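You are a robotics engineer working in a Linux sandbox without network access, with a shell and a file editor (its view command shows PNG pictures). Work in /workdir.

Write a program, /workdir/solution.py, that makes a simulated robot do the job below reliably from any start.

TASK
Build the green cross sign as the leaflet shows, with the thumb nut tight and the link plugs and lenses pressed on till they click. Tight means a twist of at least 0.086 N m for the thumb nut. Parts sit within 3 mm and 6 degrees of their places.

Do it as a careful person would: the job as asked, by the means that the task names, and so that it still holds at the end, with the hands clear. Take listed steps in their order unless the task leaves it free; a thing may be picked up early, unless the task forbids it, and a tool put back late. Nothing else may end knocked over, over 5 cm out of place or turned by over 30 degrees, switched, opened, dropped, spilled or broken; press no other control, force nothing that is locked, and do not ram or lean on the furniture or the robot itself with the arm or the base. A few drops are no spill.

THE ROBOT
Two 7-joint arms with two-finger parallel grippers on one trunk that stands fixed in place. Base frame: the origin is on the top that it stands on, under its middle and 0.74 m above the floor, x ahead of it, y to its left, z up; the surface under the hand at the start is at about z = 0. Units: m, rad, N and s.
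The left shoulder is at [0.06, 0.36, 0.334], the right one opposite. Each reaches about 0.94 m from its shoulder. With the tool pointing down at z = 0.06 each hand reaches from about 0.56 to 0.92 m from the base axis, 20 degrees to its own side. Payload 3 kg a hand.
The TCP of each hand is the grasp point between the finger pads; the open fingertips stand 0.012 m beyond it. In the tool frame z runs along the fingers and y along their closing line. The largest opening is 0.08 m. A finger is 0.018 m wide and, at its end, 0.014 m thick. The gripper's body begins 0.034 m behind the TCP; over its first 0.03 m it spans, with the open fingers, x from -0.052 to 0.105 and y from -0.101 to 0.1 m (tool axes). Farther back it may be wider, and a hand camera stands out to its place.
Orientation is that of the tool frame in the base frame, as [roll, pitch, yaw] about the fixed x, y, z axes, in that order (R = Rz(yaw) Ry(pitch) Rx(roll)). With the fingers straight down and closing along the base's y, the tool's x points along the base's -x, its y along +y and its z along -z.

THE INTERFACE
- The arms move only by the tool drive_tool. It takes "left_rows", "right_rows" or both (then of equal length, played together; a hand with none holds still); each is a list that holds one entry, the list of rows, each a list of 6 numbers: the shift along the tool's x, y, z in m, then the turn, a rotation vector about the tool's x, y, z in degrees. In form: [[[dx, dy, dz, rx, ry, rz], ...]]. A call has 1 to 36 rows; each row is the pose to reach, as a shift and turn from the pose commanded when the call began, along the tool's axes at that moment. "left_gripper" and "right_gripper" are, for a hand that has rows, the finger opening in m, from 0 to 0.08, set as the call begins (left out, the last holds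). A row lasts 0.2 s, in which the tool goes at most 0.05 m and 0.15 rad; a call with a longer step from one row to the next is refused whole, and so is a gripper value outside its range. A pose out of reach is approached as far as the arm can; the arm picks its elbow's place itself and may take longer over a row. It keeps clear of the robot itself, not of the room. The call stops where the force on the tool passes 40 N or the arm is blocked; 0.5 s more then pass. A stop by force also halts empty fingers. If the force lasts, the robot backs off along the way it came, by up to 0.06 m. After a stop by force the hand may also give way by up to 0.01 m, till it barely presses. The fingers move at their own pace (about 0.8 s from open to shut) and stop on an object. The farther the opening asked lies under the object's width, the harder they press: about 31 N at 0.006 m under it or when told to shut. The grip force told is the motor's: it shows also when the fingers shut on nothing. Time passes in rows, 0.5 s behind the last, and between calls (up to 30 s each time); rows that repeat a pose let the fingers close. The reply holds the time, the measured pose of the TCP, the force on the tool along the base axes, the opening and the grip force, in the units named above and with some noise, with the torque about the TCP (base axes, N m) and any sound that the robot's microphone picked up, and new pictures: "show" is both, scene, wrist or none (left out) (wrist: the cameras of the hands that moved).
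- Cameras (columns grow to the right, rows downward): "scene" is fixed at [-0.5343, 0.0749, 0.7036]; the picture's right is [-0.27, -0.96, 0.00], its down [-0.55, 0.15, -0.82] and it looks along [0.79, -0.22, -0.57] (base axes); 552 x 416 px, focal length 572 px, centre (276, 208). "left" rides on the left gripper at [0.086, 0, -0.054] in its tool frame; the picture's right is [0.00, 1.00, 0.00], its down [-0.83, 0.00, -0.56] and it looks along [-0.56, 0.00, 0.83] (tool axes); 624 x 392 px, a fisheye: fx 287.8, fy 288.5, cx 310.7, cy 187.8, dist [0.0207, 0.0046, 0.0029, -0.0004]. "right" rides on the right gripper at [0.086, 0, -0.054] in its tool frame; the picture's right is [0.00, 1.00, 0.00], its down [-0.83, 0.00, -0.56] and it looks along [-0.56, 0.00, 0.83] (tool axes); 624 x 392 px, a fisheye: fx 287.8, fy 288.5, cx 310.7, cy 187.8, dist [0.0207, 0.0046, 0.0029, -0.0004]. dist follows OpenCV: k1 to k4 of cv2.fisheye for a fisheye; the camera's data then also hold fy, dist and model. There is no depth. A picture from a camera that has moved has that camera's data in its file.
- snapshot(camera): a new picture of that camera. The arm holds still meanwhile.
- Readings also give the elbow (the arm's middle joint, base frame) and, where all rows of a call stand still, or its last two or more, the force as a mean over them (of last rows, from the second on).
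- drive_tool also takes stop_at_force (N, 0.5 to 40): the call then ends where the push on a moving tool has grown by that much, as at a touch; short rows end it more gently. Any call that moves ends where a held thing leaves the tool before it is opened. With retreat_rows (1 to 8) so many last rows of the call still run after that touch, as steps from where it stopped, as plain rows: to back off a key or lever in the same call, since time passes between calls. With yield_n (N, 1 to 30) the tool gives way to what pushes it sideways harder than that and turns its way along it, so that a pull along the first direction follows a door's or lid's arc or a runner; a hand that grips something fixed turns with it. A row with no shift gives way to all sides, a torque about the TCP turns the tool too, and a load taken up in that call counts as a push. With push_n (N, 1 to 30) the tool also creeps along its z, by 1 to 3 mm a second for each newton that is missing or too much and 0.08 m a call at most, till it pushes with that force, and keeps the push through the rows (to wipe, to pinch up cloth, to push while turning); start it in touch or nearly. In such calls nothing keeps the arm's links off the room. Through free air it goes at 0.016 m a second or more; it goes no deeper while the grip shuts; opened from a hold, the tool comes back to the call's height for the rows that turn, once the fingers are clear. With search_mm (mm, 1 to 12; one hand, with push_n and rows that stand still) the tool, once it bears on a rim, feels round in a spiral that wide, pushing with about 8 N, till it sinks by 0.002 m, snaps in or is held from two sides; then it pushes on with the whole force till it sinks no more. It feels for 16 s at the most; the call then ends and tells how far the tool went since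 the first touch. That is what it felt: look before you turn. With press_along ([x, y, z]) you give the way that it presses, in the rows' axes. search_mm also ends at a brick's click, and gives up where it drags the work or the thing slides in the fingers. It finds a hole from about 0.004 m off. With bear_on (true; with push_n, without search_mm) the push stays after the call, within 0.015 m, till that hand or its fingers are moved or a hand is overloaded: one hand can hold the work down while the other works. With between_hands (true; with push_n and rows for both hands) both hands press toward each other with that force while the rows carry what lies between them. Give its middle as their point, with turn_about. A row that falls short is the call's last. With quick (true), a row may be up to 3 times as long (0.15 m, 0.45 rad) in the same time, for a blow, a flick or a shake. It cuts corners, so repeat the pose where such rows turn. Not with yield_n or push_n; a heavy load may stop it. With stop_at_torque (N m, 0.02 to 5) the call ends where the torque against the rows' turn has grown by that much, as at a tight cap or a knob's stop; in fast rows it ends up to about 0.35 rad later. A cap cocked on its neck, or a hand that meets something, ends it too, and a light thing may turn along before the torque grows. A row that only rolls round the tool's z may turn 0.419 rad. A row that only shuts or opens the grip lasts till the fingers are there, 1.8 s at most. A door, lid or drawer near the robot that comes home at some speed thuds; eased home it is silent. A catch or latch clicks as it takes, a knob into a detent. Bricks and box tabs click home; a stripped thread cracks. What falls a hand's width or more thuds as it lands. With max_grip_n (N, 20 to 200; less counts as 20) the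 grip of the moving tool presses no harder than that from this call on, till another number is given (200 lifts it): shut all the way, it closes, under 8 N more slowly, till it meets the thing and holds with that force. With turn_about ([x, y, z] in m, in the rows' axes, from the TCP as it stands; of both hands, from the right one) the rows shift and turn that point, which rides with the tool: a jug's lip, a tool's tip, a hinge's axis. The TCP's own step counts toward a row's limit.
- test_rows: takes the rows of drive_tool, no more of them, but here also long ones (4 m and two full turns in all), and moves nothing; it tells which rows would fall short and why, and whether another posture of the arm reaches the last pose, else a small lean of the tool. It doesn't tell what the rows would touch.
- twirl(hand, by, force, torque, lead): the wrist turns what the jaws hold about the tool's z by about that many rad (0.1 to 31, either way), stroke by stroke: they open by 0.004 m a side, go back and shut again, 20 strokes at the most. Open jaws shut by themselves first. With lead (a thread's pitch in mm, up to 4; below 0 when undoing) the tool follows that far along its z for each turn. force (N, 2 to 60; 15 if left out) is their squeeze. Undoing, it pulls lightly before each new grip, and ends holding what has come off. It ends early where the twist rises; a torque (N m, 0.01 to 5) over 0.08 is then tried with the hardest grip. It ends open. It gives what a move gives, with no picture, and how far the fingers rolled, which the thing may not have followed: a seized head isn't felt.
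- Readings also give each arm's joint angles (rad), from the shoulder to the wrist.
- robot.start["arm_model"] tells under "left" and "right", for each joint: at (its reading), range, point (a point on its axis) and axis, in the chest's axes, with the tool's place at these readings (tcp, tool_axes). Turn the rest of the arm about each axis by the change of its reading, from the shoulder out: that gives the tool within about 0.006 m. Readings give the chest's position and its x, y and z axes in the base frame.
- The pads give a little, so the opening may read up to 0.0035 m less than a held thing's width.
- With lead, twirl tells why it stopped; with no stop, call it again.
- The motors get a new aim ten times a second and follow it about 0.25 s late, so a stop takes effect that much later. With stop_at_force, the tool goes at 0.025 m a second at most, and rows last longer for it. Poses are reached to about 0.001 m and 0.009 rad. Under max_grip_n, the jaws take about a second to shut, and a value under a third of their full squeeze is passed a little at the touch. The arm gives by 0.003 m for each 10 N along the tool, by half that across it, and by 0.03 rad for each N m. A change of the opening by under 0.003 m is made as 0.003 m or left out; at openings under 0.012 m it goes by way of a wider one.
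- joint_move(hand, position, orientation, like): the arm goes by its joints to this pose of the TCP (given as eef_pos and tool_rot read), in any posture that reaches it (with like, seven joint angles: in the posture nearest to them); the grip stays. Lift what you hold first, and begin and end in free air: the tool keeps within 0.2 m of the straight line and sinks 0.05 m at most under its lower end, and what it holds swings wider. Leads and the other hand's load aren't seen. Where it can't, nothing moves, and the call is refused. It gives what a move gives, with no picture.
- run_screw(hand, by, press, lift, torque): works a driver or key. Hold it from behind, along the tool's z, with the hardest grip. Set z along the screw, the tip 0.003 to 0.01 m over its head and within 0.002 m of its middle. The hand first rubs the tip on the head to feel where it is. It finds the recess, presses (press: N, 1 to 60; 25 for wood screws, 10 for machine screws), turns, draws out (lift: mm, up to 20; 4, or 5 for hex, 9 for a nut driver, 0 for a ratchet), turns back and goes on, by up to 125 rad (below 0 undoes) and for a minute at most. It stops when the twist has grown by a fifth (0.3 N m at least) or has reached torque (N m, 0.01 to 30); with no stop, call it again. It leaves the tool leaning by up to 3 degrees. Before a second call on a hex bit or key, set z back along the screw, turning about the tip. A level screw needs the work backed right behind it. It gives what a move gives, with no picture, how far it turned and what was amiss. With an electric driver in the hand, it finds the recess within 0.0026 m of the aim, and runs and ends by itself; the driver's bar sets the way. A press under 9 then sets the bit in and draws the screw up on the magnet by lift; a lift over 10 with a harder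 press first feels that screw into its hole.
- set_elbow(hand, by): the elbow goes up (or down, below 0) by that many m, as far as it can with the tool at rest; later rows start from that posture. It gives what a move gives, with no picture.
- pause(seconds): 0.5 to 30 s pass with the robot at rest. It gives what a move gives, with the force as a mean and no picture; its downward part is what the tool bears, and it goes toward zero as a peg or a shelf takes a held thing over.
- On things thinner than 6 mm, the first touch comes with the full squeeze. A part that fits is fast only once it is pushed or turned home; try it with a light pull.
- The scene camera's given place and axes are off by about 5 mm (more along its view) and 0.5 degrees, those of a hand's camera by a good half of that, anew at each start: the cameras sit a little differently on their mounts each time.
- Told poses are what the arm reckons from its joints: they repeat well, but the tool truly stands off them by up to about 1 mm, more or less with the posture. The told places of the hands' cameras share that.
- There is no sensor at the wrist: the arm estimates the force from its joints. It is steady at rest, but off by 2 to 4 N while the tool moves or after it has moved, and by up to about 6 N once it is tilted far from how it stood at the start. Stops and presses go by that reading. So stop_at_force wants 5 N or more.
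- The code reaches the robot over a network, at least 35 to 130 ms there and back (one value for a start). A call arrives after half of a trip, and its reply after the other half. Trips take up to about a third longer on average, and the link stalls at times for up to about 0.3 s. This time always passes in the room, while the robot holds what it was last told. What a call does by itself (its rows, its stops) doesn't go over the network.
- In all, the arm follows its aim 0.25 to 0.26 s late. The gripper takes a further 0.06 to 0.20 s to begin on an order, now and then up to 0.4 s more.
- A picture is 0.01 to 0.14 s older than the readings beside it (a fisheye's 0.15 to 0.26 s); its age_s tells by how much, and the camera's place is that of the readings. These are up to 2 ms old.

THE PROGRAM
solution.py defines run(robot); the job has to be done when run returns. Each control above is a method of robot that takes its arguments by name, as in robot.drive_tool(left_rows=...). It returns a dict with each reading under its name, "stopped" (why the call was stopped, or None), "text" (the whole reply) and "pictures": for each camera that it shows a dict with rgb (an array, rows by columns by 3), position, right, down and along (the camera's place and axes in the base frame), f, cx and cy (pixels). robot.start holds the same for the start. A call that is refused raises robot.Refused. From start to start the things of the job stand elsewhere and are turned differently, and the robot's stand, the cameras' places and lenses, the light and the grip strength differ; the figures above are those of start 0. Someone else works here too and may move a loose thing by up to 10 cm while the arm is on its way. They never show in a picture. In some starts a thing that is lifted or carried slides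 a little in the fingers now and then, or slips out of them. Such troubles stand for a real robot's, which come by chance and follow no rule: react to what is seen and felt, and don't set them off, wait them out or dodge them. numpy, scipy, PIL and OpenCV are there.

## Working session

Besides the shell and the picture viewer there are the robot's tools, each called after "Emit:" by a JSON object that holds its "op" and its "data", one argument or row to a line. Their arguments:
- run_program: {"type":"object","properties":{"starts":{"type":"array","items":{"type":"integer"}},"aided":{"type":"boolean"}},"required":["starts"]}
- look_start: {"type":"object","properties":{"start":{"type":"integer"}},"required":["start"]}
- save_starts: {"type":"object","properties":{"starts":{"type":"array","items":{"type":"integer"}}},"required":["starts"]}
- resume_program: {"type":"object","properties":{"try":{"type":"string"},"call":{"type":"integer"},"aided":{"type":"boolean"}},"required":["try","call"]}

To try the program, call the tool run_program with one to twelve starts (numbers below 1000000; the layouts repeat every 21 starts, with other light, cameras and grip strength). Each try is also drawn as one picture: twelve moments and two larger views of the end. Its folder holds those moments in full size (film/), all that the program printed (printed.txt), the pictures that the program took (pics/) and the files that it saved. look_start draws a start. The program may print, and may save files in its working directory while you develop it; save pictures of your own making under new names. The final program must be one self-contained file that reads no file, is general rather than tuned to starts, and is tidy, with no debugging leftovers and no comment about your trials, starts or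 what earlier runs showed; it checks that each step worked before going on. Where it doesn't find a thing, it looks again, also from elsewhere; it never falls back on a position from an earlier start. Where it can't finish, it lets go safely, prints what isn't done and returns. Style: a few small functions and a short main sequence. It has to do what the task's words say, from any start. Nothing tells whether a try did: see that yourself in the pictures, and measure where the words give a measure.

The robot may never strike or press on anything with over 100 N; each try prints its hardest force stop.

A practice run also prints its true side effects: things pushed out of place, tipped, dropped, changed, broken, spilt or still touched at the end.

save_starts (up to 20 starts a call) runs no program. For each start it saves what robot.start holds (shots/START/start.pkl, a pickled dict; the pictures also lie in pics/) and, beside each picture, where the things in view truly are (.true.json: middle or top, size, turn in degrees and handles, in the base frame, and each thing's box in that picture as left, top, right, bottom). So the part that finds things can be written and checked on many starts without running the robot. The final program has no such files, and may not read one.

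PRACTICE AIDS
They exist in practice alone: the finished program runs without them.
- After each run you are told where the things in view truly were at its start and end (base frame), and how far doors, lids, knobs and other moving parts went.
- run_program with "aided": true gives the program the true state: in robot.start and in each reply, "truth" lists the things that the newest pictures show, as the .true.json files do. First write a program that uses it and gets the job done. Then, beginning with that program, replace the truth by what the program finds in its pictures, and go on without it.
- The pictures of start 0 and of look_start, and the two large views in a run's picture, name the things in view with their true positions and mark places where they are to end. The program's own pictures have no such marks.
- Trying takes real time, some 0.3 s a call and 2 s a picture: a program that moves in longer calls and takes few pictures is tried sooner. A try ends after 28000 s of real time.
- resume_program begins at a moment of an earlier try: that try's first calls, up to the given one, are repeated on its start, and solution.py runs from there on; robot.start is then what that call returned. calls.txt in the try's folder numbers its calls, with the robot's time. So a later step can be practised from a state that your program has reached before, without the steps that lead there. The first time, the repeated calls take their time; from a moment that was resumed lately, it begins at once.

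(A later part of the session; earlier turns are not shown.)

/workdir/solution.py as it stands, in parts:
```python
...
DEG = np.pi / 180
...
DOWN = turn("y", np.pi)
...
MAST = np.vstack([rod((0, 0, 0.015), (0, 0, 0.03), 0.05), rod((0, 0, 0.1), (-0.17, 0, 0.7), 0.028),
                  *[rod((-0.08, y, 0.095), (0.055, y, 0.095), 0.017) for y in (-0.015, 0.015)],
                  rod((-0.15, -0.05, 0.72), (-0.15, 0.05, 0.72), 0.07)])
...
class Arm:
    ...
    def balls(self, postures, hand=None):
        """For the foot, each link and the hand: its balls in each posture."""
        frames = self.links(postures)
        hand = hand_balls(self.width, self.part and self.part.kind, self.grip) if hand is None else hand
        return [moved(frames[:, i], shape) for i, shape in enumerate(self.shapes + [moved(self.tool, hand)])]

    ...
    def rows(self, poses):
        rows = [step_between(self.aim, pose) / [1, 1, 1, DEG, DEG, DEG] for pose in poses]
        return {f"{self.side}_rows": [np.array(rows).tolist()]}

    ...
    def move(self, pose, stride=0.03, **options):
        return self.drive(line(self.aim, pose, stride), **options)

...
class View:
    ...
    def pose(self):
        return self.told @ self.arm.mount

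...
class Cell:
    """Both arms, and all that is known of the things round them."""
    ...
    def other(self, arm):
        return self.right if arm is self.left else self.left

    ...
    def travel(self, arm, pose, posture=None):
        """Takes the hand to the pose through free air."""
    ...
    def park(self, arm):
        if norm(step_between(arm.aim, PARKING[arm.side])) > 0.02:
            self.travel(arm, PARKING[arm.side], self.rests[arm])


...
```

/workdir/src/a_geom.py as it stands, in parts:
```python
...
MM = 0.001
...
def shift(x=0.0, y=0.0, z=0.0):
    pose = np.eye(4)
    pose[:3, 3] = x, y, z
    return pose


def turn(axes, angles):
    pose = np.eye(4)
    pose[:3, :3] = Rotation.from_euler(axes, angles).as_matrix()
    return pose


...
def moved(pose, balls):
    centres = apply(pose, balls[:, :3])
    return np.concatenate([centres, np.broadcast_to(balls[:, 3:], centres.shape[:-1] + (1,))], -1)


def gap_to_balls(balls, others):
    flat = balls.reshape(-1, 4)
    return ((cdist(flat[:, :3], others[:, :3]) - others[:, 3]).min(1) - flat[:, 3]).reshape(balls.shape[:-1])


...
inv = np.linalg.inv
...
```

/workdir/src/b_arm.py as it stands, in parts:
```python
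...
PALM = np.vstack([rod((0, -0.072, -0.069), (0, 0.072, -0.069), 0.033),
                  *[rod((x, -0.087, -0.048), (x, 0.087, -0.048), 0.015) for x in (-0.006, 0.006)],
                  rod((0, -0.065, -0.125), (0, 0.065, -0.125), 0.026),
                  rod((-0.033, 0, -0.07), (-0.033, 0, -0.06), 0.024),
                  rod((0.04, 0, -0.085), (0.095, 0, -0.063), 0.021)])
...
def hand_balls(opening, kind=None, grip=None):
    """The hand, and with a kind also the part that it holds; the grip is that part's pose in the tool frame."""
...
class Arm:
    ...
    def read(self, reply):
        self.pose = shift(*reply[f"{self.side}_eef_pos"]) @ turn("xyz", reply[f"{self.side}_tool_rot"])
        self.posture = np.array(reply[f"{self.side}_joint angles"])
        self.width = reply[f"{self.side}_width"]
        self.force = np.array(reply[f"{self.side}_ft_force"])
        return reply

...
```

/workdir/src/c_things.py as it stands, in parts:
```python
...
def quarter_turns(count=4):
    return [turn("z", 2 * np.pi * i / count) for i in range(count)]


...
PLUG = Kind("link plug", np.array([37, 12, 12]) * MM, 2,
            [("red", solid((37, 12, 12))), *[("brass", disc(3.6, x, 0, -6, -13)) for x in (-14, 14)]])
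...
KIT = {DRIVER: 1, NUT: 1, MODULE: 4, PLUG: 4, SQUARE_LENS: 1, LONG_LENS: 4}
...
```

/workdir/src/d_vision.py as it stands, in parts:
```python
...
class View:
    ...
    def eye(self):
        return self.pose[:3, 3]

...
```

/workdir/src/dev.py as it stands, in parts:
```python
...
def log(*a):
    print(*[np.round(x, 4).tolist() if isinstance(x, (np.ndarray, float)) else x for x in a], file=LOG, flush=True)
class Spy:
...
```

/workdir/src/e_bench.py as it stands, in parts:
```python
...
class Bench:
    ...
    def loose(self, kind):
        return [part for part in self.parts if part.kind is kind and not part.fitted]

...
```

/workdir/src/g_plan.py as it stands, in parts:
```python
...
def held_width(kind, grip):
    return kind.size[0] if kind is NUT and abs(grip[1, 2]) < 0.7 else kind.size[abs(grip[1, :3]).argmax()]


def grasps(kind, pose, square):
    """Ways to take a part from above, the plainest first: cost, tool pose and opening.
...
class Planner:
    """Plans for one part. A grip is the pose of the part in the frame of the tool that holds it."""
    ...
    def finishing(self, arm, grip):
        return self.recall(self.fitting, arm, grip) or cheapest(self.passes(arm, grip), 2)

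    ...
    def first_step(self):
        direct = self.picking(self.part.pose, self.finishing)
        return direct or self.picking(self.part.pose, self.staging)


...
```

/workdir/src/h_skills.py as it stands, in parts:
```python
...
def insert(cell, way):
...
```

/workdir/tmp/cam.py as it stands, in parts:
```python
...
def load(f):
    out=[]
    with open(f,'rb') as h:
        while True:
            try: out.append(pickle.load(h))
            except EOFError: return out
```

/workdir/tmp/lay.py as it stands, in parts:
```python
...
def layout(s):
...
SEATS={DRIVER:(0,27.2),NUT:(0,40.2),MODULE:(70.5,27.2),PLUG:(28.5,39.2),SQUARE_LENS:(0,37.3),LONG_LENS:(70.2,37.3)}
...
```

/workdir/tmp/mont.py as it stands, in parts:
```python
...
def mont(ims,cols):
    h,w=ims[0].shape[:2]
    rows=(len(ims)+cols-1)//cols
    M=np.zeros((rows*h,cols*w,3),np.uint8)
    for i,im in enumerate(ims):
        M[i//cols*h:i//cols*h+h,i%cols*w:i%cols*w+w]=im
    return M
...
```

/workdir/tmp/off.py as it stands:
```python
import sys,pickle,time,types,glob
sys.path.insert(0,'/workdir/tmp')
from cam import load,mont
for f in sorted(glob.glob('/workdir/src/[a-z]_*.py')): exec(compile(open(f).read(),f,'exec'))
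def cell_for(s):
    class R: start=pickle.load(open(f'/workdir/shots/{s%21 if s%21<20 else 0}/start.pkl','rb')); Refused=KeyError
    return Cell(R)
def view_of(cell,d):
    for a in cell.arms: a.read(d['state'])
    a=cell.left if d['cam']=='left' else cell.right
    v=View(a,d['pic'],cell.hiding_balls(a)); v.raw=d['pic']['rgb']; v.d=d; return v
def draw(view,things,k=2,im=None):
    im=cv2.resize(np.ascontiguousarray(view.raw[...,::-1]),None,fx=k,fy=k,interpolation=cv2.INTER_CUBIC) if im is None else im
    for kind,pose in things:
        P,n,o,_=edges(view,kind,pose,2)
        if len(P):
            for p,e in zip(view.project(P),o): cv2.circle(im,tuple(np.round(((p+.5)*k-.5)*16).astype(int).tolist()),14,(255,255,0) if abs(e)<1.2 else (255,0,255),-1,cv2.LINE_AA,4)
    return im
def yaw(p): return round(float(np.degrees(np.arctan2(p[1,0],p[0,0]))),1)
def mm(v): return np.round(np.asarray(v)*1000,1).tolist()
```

```bash
cd /workdir && grep -n '^>>' runs/012_start0/log.txt | cut -c1-200; grep -n -E 'twirl|push_n|REFUSED' runs/012_start0/log.txt | sed -e 's/ q \[[^]]*\]//' | cut -c1-600
```

```text
41:>> seen driver block [2.2, -0.5, -0.0, 0.0, -0.0, 0.5] 0.7249
53:>> grip driver block [-0.4, -0.2, 1.1, -0.3, -0.1, 0.1] [0.53, 30.8, 0.82]
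54:>> base [-1.9, -0.2, 0.0, -0.0, -0.0, -0.2] [0.52, 76.7, 0.44]
57:>> short 0.0225
61:>> searched [1.3, 0.2, 0.5, -0.1, 0.2, 0.0]
67:>> seated [0.3, -0.5, 1.4, -0.7, 2.3, 0.2] [0.71, 51.1, 1.0]
73:>> seen thumb nut [-0.0, 0.1, 0.0, 0.0, 0.0, -2.7] 0.7835
86:>> grip thumb nut [-0.4, -0.2, -0.5, -0.0, 0.8, 0.0] [0.94, 20.7, 0.44]
87:>> base [0.1, -0.4, 0.0, -0.0, -0.0, -0.0] [0.64, 135.9, 0.9]
90:>> short 0.0112
107:>> seated [0.2, 0.6, 0.9, 0.5, 0.7, -0.1] [0.88, 23.3, 1.0]
117:>> SETBACK the left arm cannot go on: it found no way there; nothing moved
121:>> SETBACK the left arm cannot go on: it found no way there; nothing moved
125:>> SETBACK the left arm cannot go on: it found no way there; nothing moved
129:>> SETBACK the left arm cannot go on: it found no way there; nothing moved
133:>> SETBACK the left arm cannot go on: it found no way there; nothing moved
137:>> SETBACK the left arm cannot go on: it found no way there; nothing moved
141:>> SETBACK the left arm cannot go on: it found no way there; nothing moved
145:>> SETBACK the left arm cannot go on: it found no way there; nothing moved
149:>> SETBACK the left arm cannot go on: it found no way there; nothing moved
153:>> SETBACK the left arm cannot go on: it found no way there; nothing moved
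157:>> SETBACK the left arm cannot go on: it found no way there; nothing moved
162:>> seen link plug [-0.1, 0.0, -0.4, 0.0, -2.9, 0.0] 0.6595
163:>> SETBACK there is less room round the link plug than it seemed
168:>> seen link plug [-0.3, -0.0, -0.0, -0.0, -2.5, -0.0] 0.6789
188:>> seen link plug [0.0, 0.0, -0.0, 0.0, -0.0, 0.0] 0.6789
206:>> seen link plug [0.0, 0.0, 0.0, 0.0, 0.0, 0.0] 0.6789
224:>> seen link plug [-0.0, 0.0, -0.0, -0.0, 0.0, -0.0] 0.6789
242:>> seen link plug [-0.0, 0.0, 0.0, 0.0, 0.0, 0.0] 0.6789
260:>> seen link plug [0.0, 0.0, -0.0, -0.0, -0.0, -0.0] 0.6789
278:>> seen link plug [0.0, -0.0, 0.0, -0.0, -0.0, 0.0] 0.6789
296:>> seen link plug [-0.0, 0.0, -0.0, 0.0, -0.0, -0.0] 0.6789
314:>> seen link plug [-0.0, 0.0, -0.0, 0.0, -0.0, -0.0] 0.6789
332:>> seen link plug [0.0, 0.0, -0.0, 0.0, 0.0, 0.0] 0.6789
351:>> seen square lens [-1.3, -0.5, -0.0, 0.0, 0.0, 0.3] 0.7259
370:>> seen square lens [0.9, -0.3, -0.1, -0.1, -0.2, 0.2] 0.7417
382:>> grip square lens [-0.8, -0.2, 0.3, -0.3, -0.1, -0.1] [0.73, 79.0, 0.89]
383:>> base [-1.4, -0.3, 0.0, -0.0, -0.0, -0.1] [0.55, 67.5, 0.28]
386:>> short 0.002
390:>> pushed [1.2, -0.3, 0.1, 0.1, 0.0, -0.1]
396:>> seated [0.8, -0.5, 0.0, 0.0, -0.4, -0.1] [0.86, 51.0, 0.8]
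402:>> seen long lens [-0.1, 0.0, -0.0, 0.0, -0.0, -0.6] 0.8086
420:>> grip long lens [0.4, -0.2, 0.4, 0.2, -0.2, -0.0] [0.92, 106.0, 0.91]
421:>> base [-0.4, 0.3, 0.0, 0.0, -0.0, -0.0] [0.58, 36.3, 0.26]
424:>> short 0.0079
428:>> searched [1.3, -0.2, -1.6, 0.1, -0.2, 0.3]
430:>> pushed [1.6, -0.3, -0.7, 0.1, -0.3, 0.3]
436:>> seated [0.8, 0.4, 0.2, -0.0, 0.3, -0.0] [0.74, 53.3, 1.0]
443:>> SETBACK the long lens does not lie as it seemed to
448:>> seen long lens [1.6, -0.1, -0.0, 0.0, -0.0, -0.0] 0.8312
460:>> grip long lens [-0.7, -0.1, -0.0, -0.1, 0.1, -0.2] [0.77, 78.1, 0.92]
461:>> base [0.3, 0.1, -0.0, -0.0, -0.0, -0.0] [0.83, 60.4, 0.27]
464:>> short 0.0019
468:>> pushed [0.3, -0.2, -0.6, 0.0, 0.0, -0.0]
474:>> seated [0.6, -0.3, 0.2, -0.1, -0.2, 0.0] [0.72, 49.5, 1.0]
480:>> SETBACK the long lens does not lie as it seemed to
485:>> seen long lens [0.1, -0.2, 0.0, -0.0, -0.0, -0.1] 0.7793
506:>> seen long lens [0.0, 0.0, -0.0, 0.0, 0.0, 0.0] 0.7793
518:>> grip long lens [0.6, -0.5, 0.5, 0.1, 0.3, -0.1] [0.77, 77.4, 0.91]
519:>> base [0.5, 0.1, 0.0, -0.0, 0.0, 0.2] [0.66, 39.6, 0.26]
522:>> short 0.002
526:>> pushed [0.9, -0.3, -0.5, -0.0, 0.3, 0.2]
532:>> seated [0.9, 0.3, 0.3, 0.3, 0.2, 0.2] [0.56, 31.2, 1.0]
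538:>> seen long lens [1.4, 0.1, -0.0, -0.0, -0.0, 0.4] 0.8479
551:>> grip long lens [-0.8, -0.1, 1.5, -0.1, -0.4, -0.2] [0.87, 61.2, 0.73]
552:>> base [0.4, 0.2, 0.0, 0.0, 0.0, 0.0] [0.64, 37.2, 0.25]
555:>> short 0.0015
559:>> pushed [0.5, -0.2, 0.4, 0.0, 0.3, -0.1]
565:>> seated [0.4, 0.6, 0.6, 0.1, -0.1, 0.1] [0.59, 31.9, 1.0]
60:# 56 100.3 drive_tool {'left_rows': [0.0, -0.0, 0.0, 0.0, 0.0, -0.0, 3], 'push_n': 12, 'search_mm': 3} -> [0.3581, -0.173, 0.0355] F [-0.5, 1.6, 2.7] M [-0.08, 0.03, -0.01] w 0.0392 31.0 stopped in row 3 (left hand): it sank and bears again, or is held from two sides; the commanded pose is now the measured one the left tool went since the first touch: [0.0006, 0.002, -0.0231] | stopped in row 3 (left hand): it sank and bears again, or is held from two sides; the commanded pose is now the measured one
93:# 83 190.7 twirl {'hand': 'left', 'by': 25, 'force': 15, 'torque': 0.13, 'lead': 1} -> [0.3577, -0.1729, 0.0551] F [-1.4, 0.1, -0.7] M [0.07, -0.27, 0.06] w 0.0245 0.0 None fingers rolled: 19.548 | strokes: 7
96:# 86 251.5 twirl {'hand': 'left', 'by': 25, 'force': 15, 'torque': 0.13, 'lead': 1} -> [0.358, -0.1725, 0.0514] F [-0.6, 1.3, 0.1] M [-0.15, -0.06, 0.02] w 0.0245 0.2 None fingers rolled: 15.708 | strokes: 6
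99:# 89 287.3 twirl {'hand': 'left', 'by': 25, 'force': 15, 'torque': 0.13, 'lead': 1} -> [0.3577, -0.1722, 0.0509] F [-0.3, -0.1, 0.1] M [0.01, 0.07, -0.07] w 0.0245 0.0 the twist at the wrist rose to the torque asked for fingers rolled: 5.69 | strokes: 4 | stopped: the twist at the wrist rose to the torque asked for
109:# 98 joint_move {'hand': 'left', 'position': [0.117, -0.239, 0.071], 'orientation': [-3.142, 0.349, 0.432], 'like': [1.417, 0.555, 0.026, 2.042, 0.662, 0.536, -1.845]} REFUSED it found no way there; nothing moved
111:# 100 joint_move {'hand': 'left', 'position': [0.117, -0.239, 0.071], 'orientation': [-3.142, 0.349, 0.432], 'like': [1.417, 0.555, 0.026, 2.042, 0.662, 0.536, -1.845]} REFUSED it found no way there; nothing moved
113:# 102 joint_move {'hand': 'left', 'position': [0.117, -0.239, 0.071], 'orientation': [-3.142, 0.349, 0.432], 'like': [1.417, 0.555, 0.026, 2.042, 0.662, 0.536, -1.845]} REFUSED it found no way there; nothing moved
115:# 104 joint_move {'hand': 'left', 'position': [0.117, -0.239, 0.071], 'orientation': [-3.142, 0.349, 0.432], 'like': [1.417, 0.555, 0.026, 2.042, 0.662, 0.536, -1.845]} REFUSED it found no way there; nothing moved
116:# 105 joint_move {'hand': 'left', 'position': [0.131, -0.238, 0.072], 'orientation': [-3.1, 0.328, 0.54], 'like': [1.34, 0.555, 0.08, 2.041, 0.567, 0.535, -1.692]} REFUSED it found no way there; nothing moved
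119:# 107 joint_move {'hand': 'left', 'position': [0.117, -0.239, 0.071], 'orientation': [-3.142, 0.349, 0.432], 'like': [1.417, 0.555, 0.026, 2.042, 0.662, 0.536, -1.845]} REFUSED it found no way there; nothing moved
120:# 108 joint_move {'hand': 'left', 'position': [0.131, -0.237, 0.072], 'orientation': [-3.099, 0.328, 0.542], 'like': [1.339, 0.555, 0.08, 2.041, 0.567, 0.536, -1.691]} REFUSED it found no way there; nothing moved
123:# 110 joint_move {'hand': 'left', 'position': [0.117, -0.239, 0.071], 'orientation': [-3.142, 0.349, 0.432], 'like': [1.417, 0.555, 0.026, 2.042, 0.662, 0.536, -1.845]} REFUSED it found no way there; nothing moved
124:# 111 joint_move {'hand': 'left', 'position': [0.131, -0.237, 0.072], 'orientation': [-3.099, 0.328, 0.542], 'like': [1.339, 0.555, 0.08, 2.041, 0.567, 0.536, -1.691]} REFUSED it found no way there; nothing moved
127:# 113 joint_move {'hand': 'left', 'position': [0.117, -0.239, 0.071], 'orientation': [-3.142, 0.349, 0.432], 'like': [1.417, 0.555, 0.026, 2.042, 0.662, 0.536, -1.845]} REFUSED it found no way there; nothing moved
128:# 114 joint_move {'hand': 'left', 'position': [0.131, -0.237, 0.072], 'orientation': [-3.099, 0.328, 0.542], 'like': [1.339, 0.555, 0.08, 2.041, 0.567, 0.536, -1.691]} REFUSED it found no way there; nothing moved
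131:# 116 joint_move {'hand': 'left', 'position': [0.117, -0.239, 0.071], 'orientation': [-3.142, 0.349, 0.432], 'like': [1.417, 0.555, 0.026, 2.042, 0.662, 0.536, -1.845]} REFUSED it found no way there; nothing moved
132:# 117 joint_move {'hand': 'left', 'position': [0.131, -0.237, 0.072], 'orientation': [-3.099, 0.328, 0.542], 'like': [1.339, 0.555, 0.08, 2.041, 0.567, 0.536, -1.691]} REFUSED it found no way there; nothing moved
135:# 119 joint_move {'hand': 'left', 'position': [0.117, -0.239, 0.071], 'orientation': [-3.142, 0.349, 0.432], 'like': [1.417, 0.555, 0.026, 2.042, 0.662, 0.536, -1.845]} REFUSED it found no way there; nothing moved
136:# 120 joint_move {'hand': 'left', 'position': [0.131, -0.237, 0.072], 'orientation': [-3.099, 0.328, 0.542], 'like': [1.339, 0.555, 0.08, 2.041, 0.567, 0.536, -1.691]} REFUSED it found no way there; nothing moved
139:# 122 joint_move {'hand': 'left', 'position': [0.117, -0.239, 0.071], 'orientation': [-3.142, 0.349, 0.432], 'like': [1.417, 0.555, 0.026, 2.042, 0.662, 0.536, -1.845]} REFUSED it found no way there; nothing moved
140:# 123 joint_move {'hand': 'left', 'position': [0.131, -0.237, 0.072], 'orientation': [-3.099, 0.328, 0.542], 'like': [1.339, 0.555, 0.08, 2.041, 0.567, 0.536, -1.691]} REFUSED it found no way there; nothing moved
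143:# 125 joint_move {'hand': 'left', 'position': [0.117, -0.239, 0.071], 'orientation': [-3.142, 0.349, 0.432], 'like': [1.417, 0.555, 0.026, 2.042, 0.662, 0.536, -1.845]} REFUSED it found no way there; nothing moved
144:# 126 joint_move {'hand': 'left', 'position': [0.131, -0.237, 0.072], 'orientation': [-3.099, 0.328, 0.542], 'like': [1.339, 0.555, 0.08, 2.041, 0.567, 0.536, -1.691]} REFUSED it found no way there; nothing moved
147:# 128 joint_move {'hand': 'left', 'position': [0.117, -0.239, 0.071], 'orientation': [-3.142, 0.349, 0.432], 'like': [1.417, 0.555, 0.026, 2.042, 0.662, 0.536, -1.845]} REFUSED it found no way there; nothing moved
148:# 129 joint_move {'hand': 'left', 'position': [0.131, -0.237, 0.072], 'orientation': [-3.099, 0.328, 0.542], 'like': [1.339, 0.555, 0.08, 2.041, 0.567, 0.536, -1.691]} REFUSED it found no way there; nothing moved
151:# 131 joint_move {'hand': 'left', 'position': [0.117, -0.239, 0.071], 'orientation': [-3.142, 0.349, 0.432], 'like': [1.417, 0.555, 0.026, 2.042, 0.662, 0.536, -1.845]} REFUSED it found no way there; nothing moved
152:# 132 joint_move {'hand': 'left', 'position': [0.131, -0.237, 0.072], 'orientation': [-3.099, 0.328, 0.542], 'like': [1.339, 0.555, 0.08, 2.041, 0.567, 0.536, -1.691]} REFUSED it found no way there; nothing moved
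155:# 134 joint_move {'hand': 'left', 'position': [0.117, -0.239, 0.071], 'orientation': [-3.142, 0.349, 0.432], 'like': [1.417, 0.555, 0.026, 2.042, 0.662, 0.536, -1.845]} REFUSED it found no way there; nothing moved
156:# 135 joint_move {'hand': 'left', 'position': [0.131, -0.237, 0.072], 'orientation': [-3.099, 0.328, 0.542], 'like': [1.339, 0.555, 0.08, 2.041, 0.567, 0.536, -1.691]} REFUSED it found no way there; nothing moved
389:# 350 631.8 drive_tool {'left_rows': [0.0, 0.0, 0.0, 0.0, 0.0, -0.0, 10], 'push_n': 30} -> [0.3586, -0.1721, 0.0593] F [-6.4, 19.1, 32.4] M [0.11, 0.07, 0.18] w 0.0536 30.6 None heard: snap
411:# 369 joint_move {'hand': 'right', 'position': [0.387, -0.248, 0.179], 'orientation': [2.693, 0.477, -0.349], 'like': [-1.093, 0.399, 1.463, 2.411, -0.378, 1.393, -2.203]} REFUSED it found no way there; nothing moved
412:# 370 joint_move {'hand': 'right', 'position': [0.403, -0.281, 0.143], 'orientation': [2.721, -0.756, -2.229], 'like': [0.436, 0.271, -0.179, 2.277, -0.022, 1.439, -0.489]} REFUSED it found no way there; nothing moved
427:# 382 706.7 drive_tool {'right_rows': [0.0, -0.0, 0.0, 0.0, -0.0, -0.0, 3], 'push_n': 12, 'search_mm': 3} -> [0.4073, -0.1222, 0.0543] F [1.0, 0.9, 3.0] M [-0.27, 0.06, -0.02] w 0.0536 31.0 stopped in row 3 (right hand): it sank and bears again, or is held from two sides; the commanded pose is now the measured one the right tool went since the first touch: [0.0003, 0.0005, -0.0021] | stopped in row 3 (right hand): it sank and bears again, or is held from two sides; the commanded pose is now the measured one
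429:# 383 709.3 drive_tool {'right_rows': [0.0, 0.0, 0.0, 0.0, -0.0, -0.0, 10], 'push_n': 30} -> [0.4075, -0.1219, 0.0534] F [-3.2, -5.6, 32.0] M [-0.29, 0.31, -0.02] w 0.0536 30.5 None heard: snap
467:# 414 760.3 drive_tool {'left_rows': [0.0, 0.0, 0.0, -0.0, -0.0, -0.0, 10], 'push_n': 30} -> [0.3074, -0.1223, 0.0524] F [-6.0, 13.7, 30.9] M [0.15, 0.11, 0.03] w 0.0536 31.1 None heard: snap
525:# 464 842.5 drive_tool {'left_rows': [0.0, -0.0, 0.0, -0.0, -0.0, -0.0, 10], 'push_n': 30} -> [0.3085, -0.2219, 0.0534] F [-6.8, 13.7, 30.0] M [0.06, 0.23, 0.0] w 0.0536 31.2 None heard: snap
558:# 491 885.1 drive_tool {'right_rows': [0.0, 0.0, 0.0, 0.0, 0.0, 0.0, 10], 'push_n': 30} -> [0.4311, -0.245, 0.053] F [-5.4, -3.5, 30.2] M [-0.14, 0.02, 0.07] w 0.0536 30.9 None heard: snap
```

View /workdir/runs/012_start0/film.png

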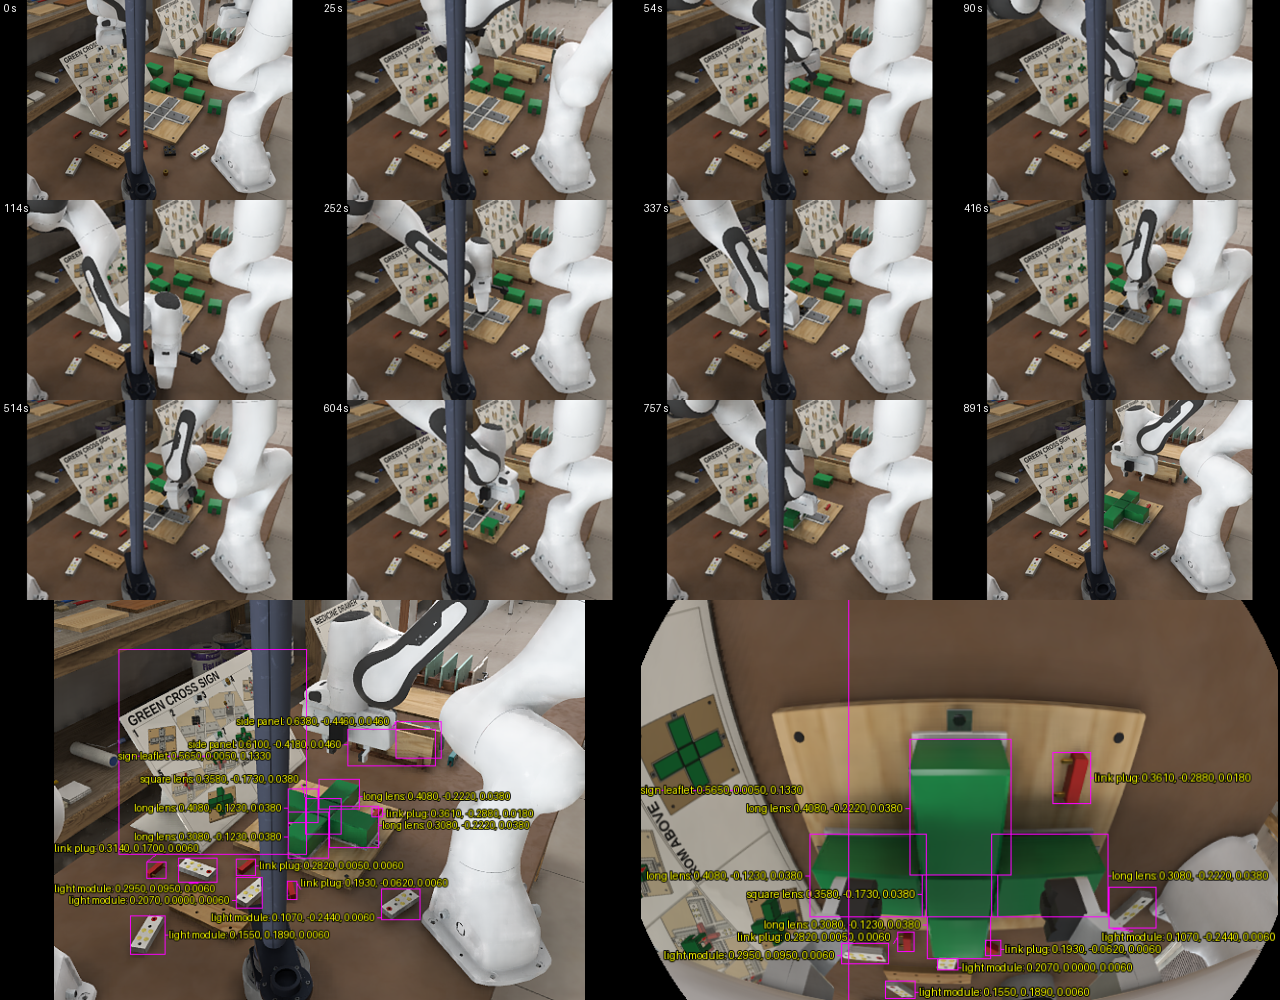

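```bash
cd /workdir && cat > tmp/lg.py <<'E'
import sys,re
f,a,b=sys.argv[1],int(sys.argv[2]),int(sys.argv[3]); Q=len(sys.argv)>4
for l in open(f'runs/{f}/log.txt').read().split('\n')[a-1:b]:
    if 'snapshot' in l: print('  snap',l.split()[1]); continue
    if not Q: l=re.sub(r" q \[[^]]*\]",'',l); l=re.sub(r", 'like': \[[^]]*\]",'',l); l=re.sub(r", 'orientation': \[[^]]*\]",'',l)
    l=re.sub(r" M \[[^]]*\]",'',l); l=re.sub(r"\| stopped.*",'',l)
    for x,y in (("'",''),('drive_tool ',''),('_rows',''),('-0.0,','0,'),(' 0.0,',' 0,'),('[0.0,','[0,'),(' None',''),(', ',' '),('position: ',''),('hand: ',''),('; the commanded pose is now the measured one',''),('0 0 0 0 0 0','still')): l=l.replace(x,y)
    print(l[:330])
E
python3 tmp/lg.py 012_start0 108 118 q; python3 tmp/lg.py 012_start0 168 190; python3 tmp/lg.py 012_start0 409 416 q;  python3 - <<'E'
import sys; sys.path.insert(0,'tmp')
from off import *
c=cell_for(0); print(c.left.limits.tolist())
E
```

```text
# 97 298.9 {left: [still 1] left_gripper: 0.08} -> [0.3575 -0.1727 0.1057] F [-0.2 0.7 -1.6] w 0.0799 0.1 q [0.782 0.527 0.286 1.986 -0.244 0.658 0.18] 
# 98 joint_move {left [0.117 -0.239 0.071] orientation: [-3.142 0.349 0.432] like: [1.417 0.555 0.026 2.042 0.662 0.536 -1.845]} REFUSED it found no way there; nothing moved
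# 99 301.2 joint_move {left [0.232 -0.218 0.086] orientation: [-2.988 0.124 1.259] like: [1.099 0.541 0.156 2.014 0.209 0.597 -0.832]} -> [0.2319 -0.2185 0.0859] F [0 -0.3 -0.4] w 0.0799 0.0 q [1.07 0.543 0.187 2.016 0.18 0.592 -0.812] 
# 100 joint_move {left [0.117 -0.239 0.071] orientation: [-3.142 0.349 0.432] like: [1.417 0.555 0.026 2.042 0.662 0.536 -1.845]} REFUSED it found no way there; nothing moved
# 101 302.7 joint_move {left [0.173 -0.232 0.078] orientation: [-3.018 0.251 0.853] like: [1.243 0.549 0.106 2.029 0.421 0.564 -1.328]} -> [0.1723 -0.2316 0.0775] F [1.0 -0.4 -0.8] w 0.0799 0.1 q [1.203 0.552 0.148 2.032 0.375 0.555 -1.297] 
# 102 joint_move {left [0.117 -0.239 0.071] orientation: [-3.142 0.349 0.432] like: [1.417 0.555 0.026 2.042 0.662 0.536 -1.845]} REFUSED it found no way there; nothing moved
# 103 303.9 joint_move {left [0.144 -0.236 0.073] orientation: [-3.067 0.304 0.645] like: [1.31 0.553 0.087 2.037 0.518 0.546 -1.571]} -> [0.1439 -0.2353 0.073] F [1.0 -0.4 -0.6] w 0.0799 0.1 q [1.264 0.555 0.134 2.04 0.473 0.534 -1.539] 
# 104 joint_move {left [0.117 -0.239 0.071] orientation: [-3.142 0.349 0.432] like: [1.417 0.555 0.026 2.042 0.662 0.536 -1.845]} REFUSED it found no way there; nothing moved
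# 105 joint_move {left [0.131 -0.238 0.072] orientation: [-3.1 0.328 0.54] like: [1.34 0.555 0.08 2.041 0.567 0.535 -1.692]} REFUSED it found no way there; nothing moved
>> SETBACK the left arm cannot go on: it found no way there; nothing moved
# 106 305.1 {left: [still 1] left_gripper: 0.08} -> [0.1441 -0.2353 0.0731] F [0.9 -0.4 -0.5] w 0.0799 0.1 q [1.262 0.555 0.134 2.04 0.473 0.536 -1.538] 
>> seen link plug [-0.3 0 0 0 -2.5 -0.0] 0.6789
# 144 339.6 {left: [0 0.0003 0.03 0 0 -2.5492 3]} -> [0.2553 -0.0397 0.0405] F [0 0.8 0.0] w 0.0421 0.1 
# 145 341.6 {left: [0 0 0.027 0 0 0 7] stop_at_force: 7} -> [0.2555 -0.0405 0.0138] F [0 0.4 0.4] w 0.0421 0.0 
# 146 342.6 {left: [still 1] left_gripper: 0.0} -> [0.2553 -0.0403 0.0134] F [-0.5 0 0.3] w 0.0364 30.8 
# 147 343.5 {left: [0 0 -0.027 0 0 0 2]} -> [0.2557 -0.0394 0.0405] F [0 0.5 -1.6] w 0.0364 30.9 
# 148 344.7 {left: [0 0 -0.03 0 0 0 3]} -> [0.2553 -0.0396 0.0707] F [-0.8 -0.5 -1.1] w 0.0364 31.2 
# 149 345.5 {left: [still 1]} -> [0.2552 -0.0398 0.0706] F [-0.7 -0.4 -1.0] w 0.0364 31.3 
  snap 150
# 151 349.4 joint_move {left [0.318 -0.216 0.174]} -> [0.3184 -0.2162 0.1733] F [-0.5 1.7 -1.7] w 0.0364 30.8 
# 152 350.9 joint_move {left [0.358 -0.289 0.083]} -> [0.3587 -0.2892 0.0828] F [-1.1 1.2 -0.4] w 0.0364 30.9 
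# 153 352.1 {left: [0 0 0.03 0 0 0 3]} -> [0.3581 -0.2899 0.0525] F [0 1.3 -0.1] w 0.0364 30.4 
# 154 355.5 {left: [0.0001 0 0.027 0 0 0 14] stop_at_force: 7} -> [0.3581 -0.2897 0.0259] F [-0.8 0.5 -1.1] w 0.0364 31.2 
# 155 356.4 {left: [still 1] left_gripper: 0.045} -> [0.358 -0.2897 0.0259] F [-0.7 0.7 -1.0] w 0.0454 0.0 
# 156 357.4 {left: [-0.0001 0 -0.027 0 0 0 2]} -> [0.3584 -0.2893 0.0526] F [0.9 1.0 -2.5] w 0.0454 0.0 
# 157 358.6 {left: [0 0 -0.03 0 0 0 3]} -> [0.3584 -0.2897 0.0824] F [-0.4 0.6 -0.8] w 0.0454 0.0 
# 158 362.4 joint_move {left [0.45 0.37 0.58]} -> [0.4495 0.3701 0.5804] F [0 1.1 -1.8] w 0.0454 0.1 
# 159 363.6 {right: [still 1] right_gripper: 0.051} -> [0.3603 -0.6301 0.5499] F [0.2 0.3 -1.6] w 0.0511 0.1 
# 160 369.0 joint_move {right [0.366 -0.282 0.083]} -> [0.3657 -0.2823 0.0834] F [1.4 -0.2 -1.5] w 0.0511 0.1 
# 161 369.8 {right: [still 1]} -> [0.3658 -0.2824 0.0834] F [1.4 -0.3 -1.4] w 0.0511 0.0 
  snap 162
>> seen link plug [still.0] 0.6789
# 163 371.5 {right: [0 0 0.03 0 0 0 3]} -> [0.358 -0.2895 0.0549] F [0.4 0.9 -1.9] w 0.0511 0.1 
# 164 373.5 {right: [0.0092 0.0001 0.0256 0 0 0 7] stop_at_force: 7} -> [0.3583 -0.2894 0.0278] F [1.4 -0.7 -1.6] w 0.0511 0.1 
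  snap 367
# 368 677.2 joint_move {right [0.485 -0.237 0.303] orientation: [-2.764 -0.288 1.865] like: [2.084 0.103 -1.927 2.149 0.301 1.467 1.257]} -> [0.4849 -0.237 0.3034] F [2.1 0.9 -3.1] w 0.0536 30.6 q [1.965 0.143 -1.82 2.143 0.335 1.485 1.225] 
# 369 joint_move {right [0.387 -0.248 0.179] orientation: [2.693 0.477 -0.349] like: [-1.093 0.399 1.463 2.411 -0.378 1.393 -2.203]} REFUSED it found no way there; nothing moved
# 370 joint_move {right [0.403 -0.281 0.143] orientation: [2.721 -0.756 -2.229] like: [0.436 0.271 -0.179 2.277 -0.022 1.439 -0.489]} REFUSED it found no way there; nothing moved
# 371 679.5 joint_move {right [0.451 -0.266 0.216] orientation: [-2.822 -0.557 2.766] like: [1.2 0.207 -0.999 2.21 0.157 1.462 0.368]} -> [0.4512 -0.2652 0.216] F [2.3 -1.9 0.0] w 0.0536 31.4 q [1.157 0.192 -0.951 2.211 0.14 1.457 0.387] 
# 372 681.6 joint_move {right [0.403 -0.281 0.143] orientation: [2.721 -0.756 -2.229] like: [0.436 0.271 -0.179 2.277 -0.022 1.439 -0.489]} -> [0.4028 -0.2809 0.1429] F [3.3 -1.9 -1.9] w 0.0536 31.1 q [0.412 0.271 -0.154 2.276 -0.026 1.44 -0.48] 
# 373 686.0 joint_move {right [0.387 -0.248 0.179] orientation: [2.693 0.477 -0.349] like: [-1.093 0.399 1.463 2.411 -0.378 1.393 -2.203]} -> [0.3873 -0.2476 0.1784] F [0.5 -1.4 -2.3] w 0.0536 30.9 q [-1.098 0.41 1.468 2.412 -0.386 1.396 -2.194] 
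# 374 687.7 joint_move {right [0.407 -0.123 0.139] orientation: [3.137 0 0.792] like: [-1.007 0.534 1.495 2.597 -0.894 0.715 -2.704]} -> [0.4073 -0.1229 0.139] F [0.4 -0.3 -2.0] w 0.0536 30.1 q [-1.009 0.55 1.494 2.595 -0.908 0.726 -2.695] 
[[-2.86234, 2.86234], [-1.72788, 1.72788], [-2.86234, 2.86234], [0.10472, 3.03687], [-2.86234, 2.86234], [-0.57596, 3.12414], [-3.64774, 2.07694]]
```

```bash
cd /workdir && cat > tmp/t.py <<'E'
from lay import *
c=layout(0); b=c.bench; kind=PLUG
p=b.loose(kind)[0]; p.pose=b.base@shift(.083,-.083,.012)@turn('x',np.pi/2)
seats=[b.base@q@shift(SEATS[kind][0]*MM,0,(SEATS[kind][1]-6)*MM) for q in quarter_turns()[:KIT[kind]]]
P=Planner(c,p,seats); r=P.first_step(); g=inv(r.path[-1])@p.pose; print(np.round(g,4))
for dz in (-.002,-.001,-.0005,0,.001,.002):
    grip=shift(z=dz)@g
    giving = hand_balls(min(held_width(kind, grip) + 8 * MM, 0.08))
    print(dz,[ (round(gap_to_balls(moved(grip@tool, hand_balls(.024)), giving).min(),4), gap_to_balls(moved(grip@tool, hand_balls(.024)), giving).argmin()) for cost, tool, _ in grasps(kind, np.eye(4), True) if cost == 0 and abs(tool[1, 1]) > 0.9], bool(P.finishing(r.arm,grip)))
print(len(PALM))
D=load('runs/012_start0/pics.pkl'); print([d['n'] for d in D])
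ims=[np.ascontiguousarray(d['pic']['rgb'][...,::-1]) for d in D if d['n'] in (40,47,52,55,62,67,79,82,95)]
cv2.imwrite('tmp/a.png',mont(ims,3))
E
OMP_NUM_THREADS=1 python3 tmp/t.py
```

```text
[[-0.     -0.342  -0.9397  0.0021]
 [ 1.     -0.      0.      0.    ]
 [ 0.     -0.9397  0.342   0.0097]
 [ 0.      0.      0.      1.    ]]
-0.002 [(np.float64(0.0071), np.int64(8)), (np.float64(0.0071), np.int64(20))] True
-0.001 [(np.float64(0.0075), np.int64(8)), (np.float64(0.0075), np.int64(20))] True
-0.0005 [(np.float64(0.0077), np.int64(8)), (np.float64(0.0077), np.int64(20))] True
0 [(np.float64(0.0079), np.int64(8)), (np.float64(0.0079), np.int64(20))] True
0.001 [(np.float64(0.0083), np.int64(8)), (np.float64(0.0083), np.int64(20))] True
0.002 [(np.float64(0.0087), np.int64(8)), (np.float64(0.0087), np.int64(20))] True
51
[6, 10, 13, 16, 20, 23, 26, 29, 33, 36, 40, 47, 51, 55, 61, 66, 73, 78, 82, 85, 88, 91, 96, 139, 143, 150, 162, 169, 179, 186, 196, 203, 213, 220, 230, 237, 247, 254, 264, 271, 281, 288, 298, 305, 316, 323, 334, 341, 345, 349, 355, 360, 367, 377, 381, 388, 394, 398, 405, 409, 413, 419, 424, 428, 435, 448, 455, 459, 463, 469, 474, 481, 486, 490, 496]
```

View /workdir/tmp/a.png

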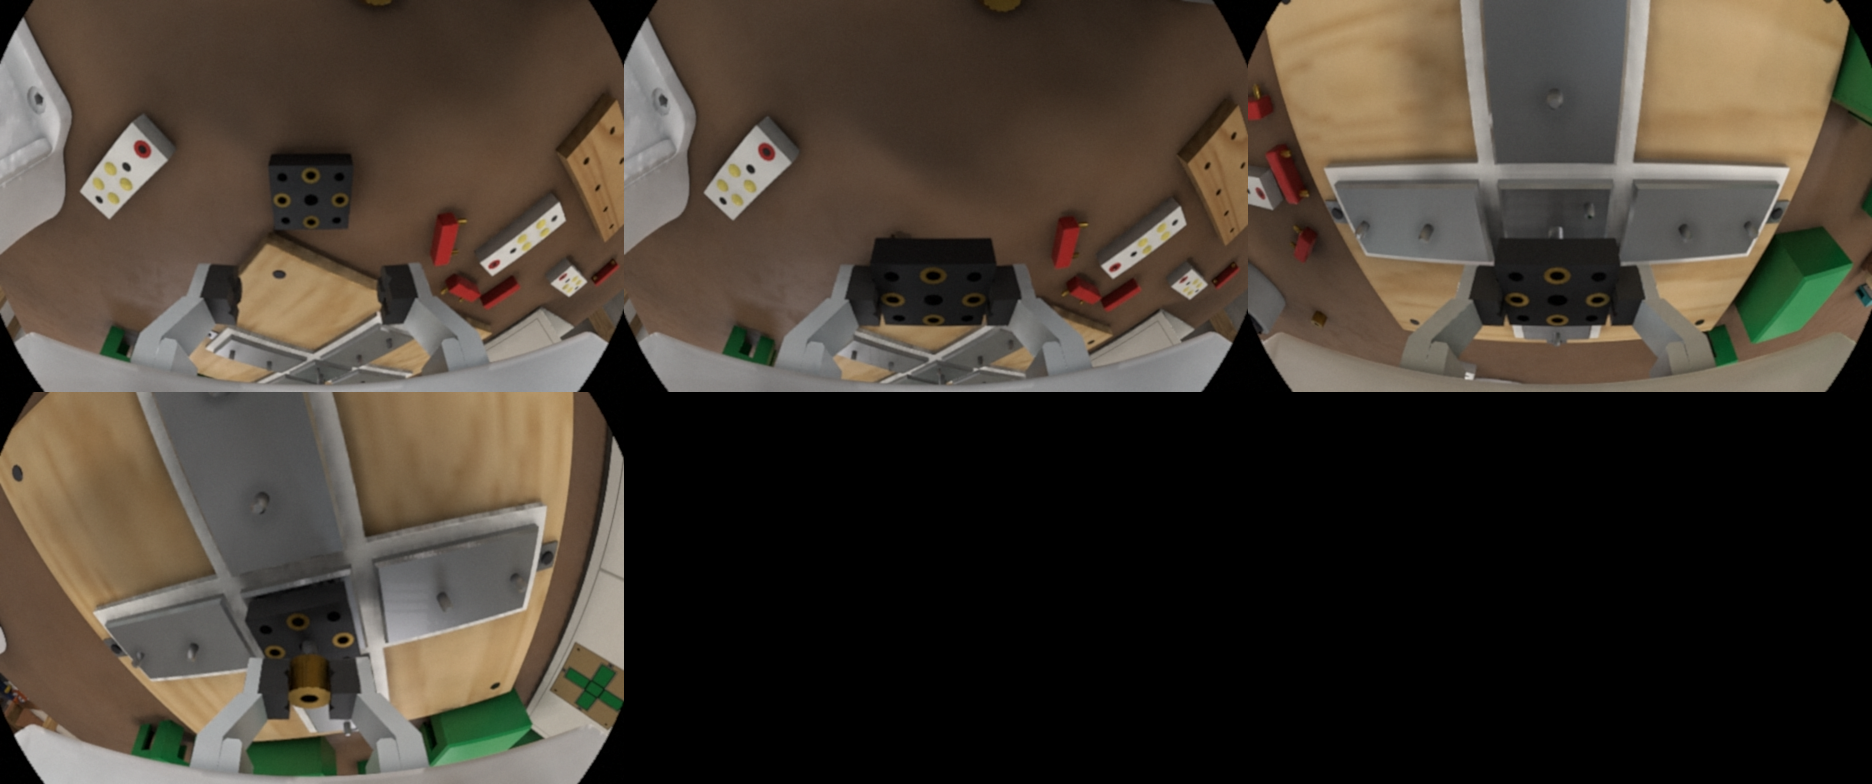

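```bash
cd /workdir && cat > tmp/t.py <<'E'
from lay import *
c=layout(0)
for q in ([1.417,0.555,0.026,2.042,0.662,0.536,-1.845],[1.34,0.555,0.08,2.041,0.567,0.535,-1.692],[1.264,0.555,0.134,2.04,0.473,0.534,-1.539]):
    L=c.left.balls(np.array([q])); O=c.right.balls(c.rests[c.right])
    print([round(gap_to_balls(l,MAST).min(),3) for l in L[3:]],[[round(gap_to_balls(l,o[0]).min(),3) for o in O[:3]] for l in L[5:]])
    print('  self',[[round(gap_to_balls(L[7],o[0]).min(),3) for o in L[4:6]]])
E
OMP_NUM_THREADS=1 python3 tmp/t.py | sed 's/np.float64//g'
cat > tmp/e.py <<'E'
def run(robot):
    robot=Spy(robot); cell=Cell(robot); out=[]
    for a in cell.arms: a.move(shift(z=max(0,0.36-a.pose[2,3]))@a.pose)
    for a in cell.arms:
        cell.park(cell.other(a))
        for h0 in ((-120,0) if a is cell.left else (0,120)):
            cell.travel(a,shift(.33,-.1,.36)@turn('z',h0*DEG)@DOWN)
            for name,goal,frm in (('mast',(0,0),0),('mast',(0,0),-60),('mast',(0,0),60),('R',(.06,-.36),60),('R',(.06,-.36),0),('L',(.06,.36),-70)):
                for h in (h0-60,h0-20,h0+20,h0+60):
                    for z,t in ((.0135,0),(.07,0),(.0135,-20)):
                        poses=[shift(*goal,z)@turn('z',frm*DEG)@shift(r)@turn('z',(h-frm)*DEG)@turn('y',t*DEG)@DOWN for r in np.arange(.225,.049,-.005)]
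                        try: r=robot.r.test_rows(**a.rows(poses))
                        except robot.Refused as e: r={'text':'REF '+str(e)}
                        out.append(dict(side=a.side,name=name,frm=frm,h=h,z=z,t=t,poses=poses,q=a.posture,r={k:v for k,v in r.items() if k!='pictures'}))
    pickle.dump(out,open('tests.pkl','wb'))
E
cat src/[a-g]_*.py src/dev.py | sed '/^_run = run/,$d' > solution.py; cat tmp/e.py >> solution.py; python3 -c "import solution"
```

```text
[(0.149), (0.112), (0.121), (0.187), (0.113)] [[(0.089), (0.041), (0.02)], [(0.064), (0.069), (0.032)], [(0.028), (0.091), (0.08)]]
  self [[(0.213), (0.012)]]
[(0.162), (0.126), (0.128), (0.193), (0.117)] [[(0.093), (0.045), (0.021)], [(0.071), (0.074), (0.037)], [(0.043), (0.099), (0.088)]]
  self [[(0.211), (0.01)]]
[(0.174), (0.139), (0.134), (0.199), (0.123)] [[(0.099), (0.05), (0.024)], [(0.078), (0.079), (0.041)], [(0.052), (0.103), (0.094)]]
  self [[(0.211), (0.009)]]
```

Emit:
{"op": "run_program", "data": {
  "starts": [0],
  "aided": true
}}

```text
start 0: the program ran to its end; ended at 42 s after 296 calls; force stops 0; side effects: none; picture: runs/013_start0/film.png
truly, at the start (base frame, m): driver block middle [0.141, -0.142, 0.006], turned 80.0 degrees; light module middle [0.107, -0.244, 0.006], turned -65.0 degrees; light module middle [0.295, 0.095, 0.006], turned 48.0 degrees; light module middle [0.207, 0.0, 0.006], turned 128.0 degrees; light module middle [0.155, 0.189, 0.006], turned 154.0 degrees; thumb nut middle [0.049, -0.1, 0.007], turned 84.0 degrees; square lens middle [0.329, -0.402, 0.021], turned -121.0 degrees; link plug middle [0.258, -0.042, 0.006], turned -135.0 degrees; long lens middle [0.434, -0.349, 0.021], turned 48.0 degrees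; link plug middle [0.193, -0.062, 0.006], turned -3.0 degrees; long lens middle [0.573, -0.344, 0.021], turned 46.0 degrees; link plug middle [0.314, 0.17, 0.006], turned 136.0 degrees; long lens middle [0.552, -0.22, 0.021], turned 31.0 degrees; link plug middle [0.282, 0.005, 0.006], turned -51.0 degrees; long lens middle [0.726, -0.233, 0.021], turned -141.0 degrees; sign leaflet middle [0.565, 0.005, 0.133], turned -44.0 degrees
truly, at the end (base frame, m): driver block middle [0.141, -0.142, 0.006], turned 80.0 degrees; light module middle [0.107, -0.244, 0.006], turned -65.0 degrees; light module middle [0.295, 0.095, 0.006], turned 48.0 degrees; light module middle [0.207, 0.0, 0.006], turned 128.0 degrees; light module middle [0.155, 0.189, 0.006], turned 154.0 degrees; thumb nut middle [0.049, -0.1, 0.007], turned 84.0 degrees; square lens middle [0.329, -0.402, 0.021], turned -121.0 degrees; link plug middle [0.258, -0.042, 0.006], turned -135.0 degrees; long lens middle [0.434, -0.349, 0.021], turned 48.0 degrees; link plug middle [0.193, -0.062, 0.006], turned -3.0 degrees; long lens middle [0.573, -0.344, 0.021], turned 46.0 degrees; link plug middle [0.314, 0.17, 0.006], turned 136.0 degrees; long lens middle [0.552, -0.22, 0.021], turned 31.0 degrees; link plug middle [0.282, 0.005, 0.006], turned -51.0 degrees; long lens middle [0.726, -0.233, 0.021], turned -141.0 degrees; sign leaflet middle [0.565, 0.005, 0.133], turned -44.0 degrees
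```

```bash
cd /workdir && cat > tmp/t.py <<'E'
from lay import *
import re
from collections import Counter
T=pickle.load(open('runs/013_start0/tests.pkl','rb'))
print(T[0]['r'].keys()); print(T[0]['r']['text'][:900])
C=Counter(re.sub(r'[-\d.]+','N',l)[:170] for t in T for l in set(t['r']['text'].split('\n')))
for k,v in C.most_common(12): print(v,k)
E
OMP_NUM_THREADS=1 python3 tmp/t.py
```

```text
dict_keys(['stopped', 'text', 'left hand would fall short', 'truth'])
left hand would fall short: row 30, 31, 32, 33, 34, 35, 36 (row 30: the arm would meet the robot's body; short by 0.006 m and 0.0 rad; no clear posture reaches the last pose from here)
27 right hand would fall short: row N, N, N, N, N, N, N, N, N, N, N, N, N, N, N, N, N, N, N, N, N, N, N, N, N, N, N, N, N, N, N, N, N, N, N, N (row N: the arm would meet the
21 right hand would fall short: row N, N, N, N, N, N, N, N, N, N, N, N, N, N, N, N, N, N, N, N, N, N, N, N, N, N, N, N, N, N, N, N, N, N, N, N (row N: joint N, N at its end 
12 left hand would fall short: row N, N, N, N, N, N, N, N, N, N, N, N, N, N, N, N, N, N, N, N, N, N, N, N, N, N, N, N, N, N, N, N, N, N, N, N (row N: the arm would meet the 
9 left hand would fall short: row N, N, N, N, N, N, N, N, N, N, N, N, N, N, N, N, N, N, N, N, N, N, N, N, N, N, N, N, N, N, N, N, N, N, N, N (row N: joint N at its end (N i
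8 left hand would fall short: row N, N, N, N, N, N, N, N, N, N, N, N, N, N, N, N, N, N, N, N, N, N, N, N, N, N, N, N, N, N, N (row N: the arm would meet the robot's body; s
6 left hand would fall short: row N, N, N, N, N, N, N, N, N, N, N, N, N, N, N, N, N, N, N (row N: the arm would meet the robot's body; short by N m and N rad; no clear post
6 left hand would fall short: row N, N, N, N, N, N, N, N, N, N, N, N, N, N, N, N, N, N, N, N, N, N, N, N, N, N, N, N, N, N, N, N, N (row N: the arm would meet the other arm
6 left hand would fall short: row N, N, N, N, N, N, N, N, N, N, N, N, N, N, N, N, N, N, N, N, N, N, N, N, N, N, N, N, N, N, N, N, N (row N: the arm would meet the robot's b
6 right hand would fall short: row N, N, N, N, N, N, N, N, N, N, N, N, N, N, N, N, N, N, N, N, N, N, N, N, N (row N: the arm would meet the robot's body; short by N m and N
5 left hand would fall short: row N, N, N, N, N, N, N, N, N, N, N, N, N, N, N, N, N, N (row N: the arm would meet the robot's body; short by N m and N rad; no clear posture
5 left hand would fall short: row N, N, N, N, N, N, N, N, N, N, N, N, N, N, N, N, N, N, N, N, N, N, N, N, N, N, N, N, N, N (row N: the arm would meet the robot's body; shor
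5 right hand would fall short: row N, N, N, N, N, N, N, N, N, N, N, N, N, N, N, N, N, N, N, N (row N: the arm would meet the robot's body; short by N m and N rad; no clear 
```

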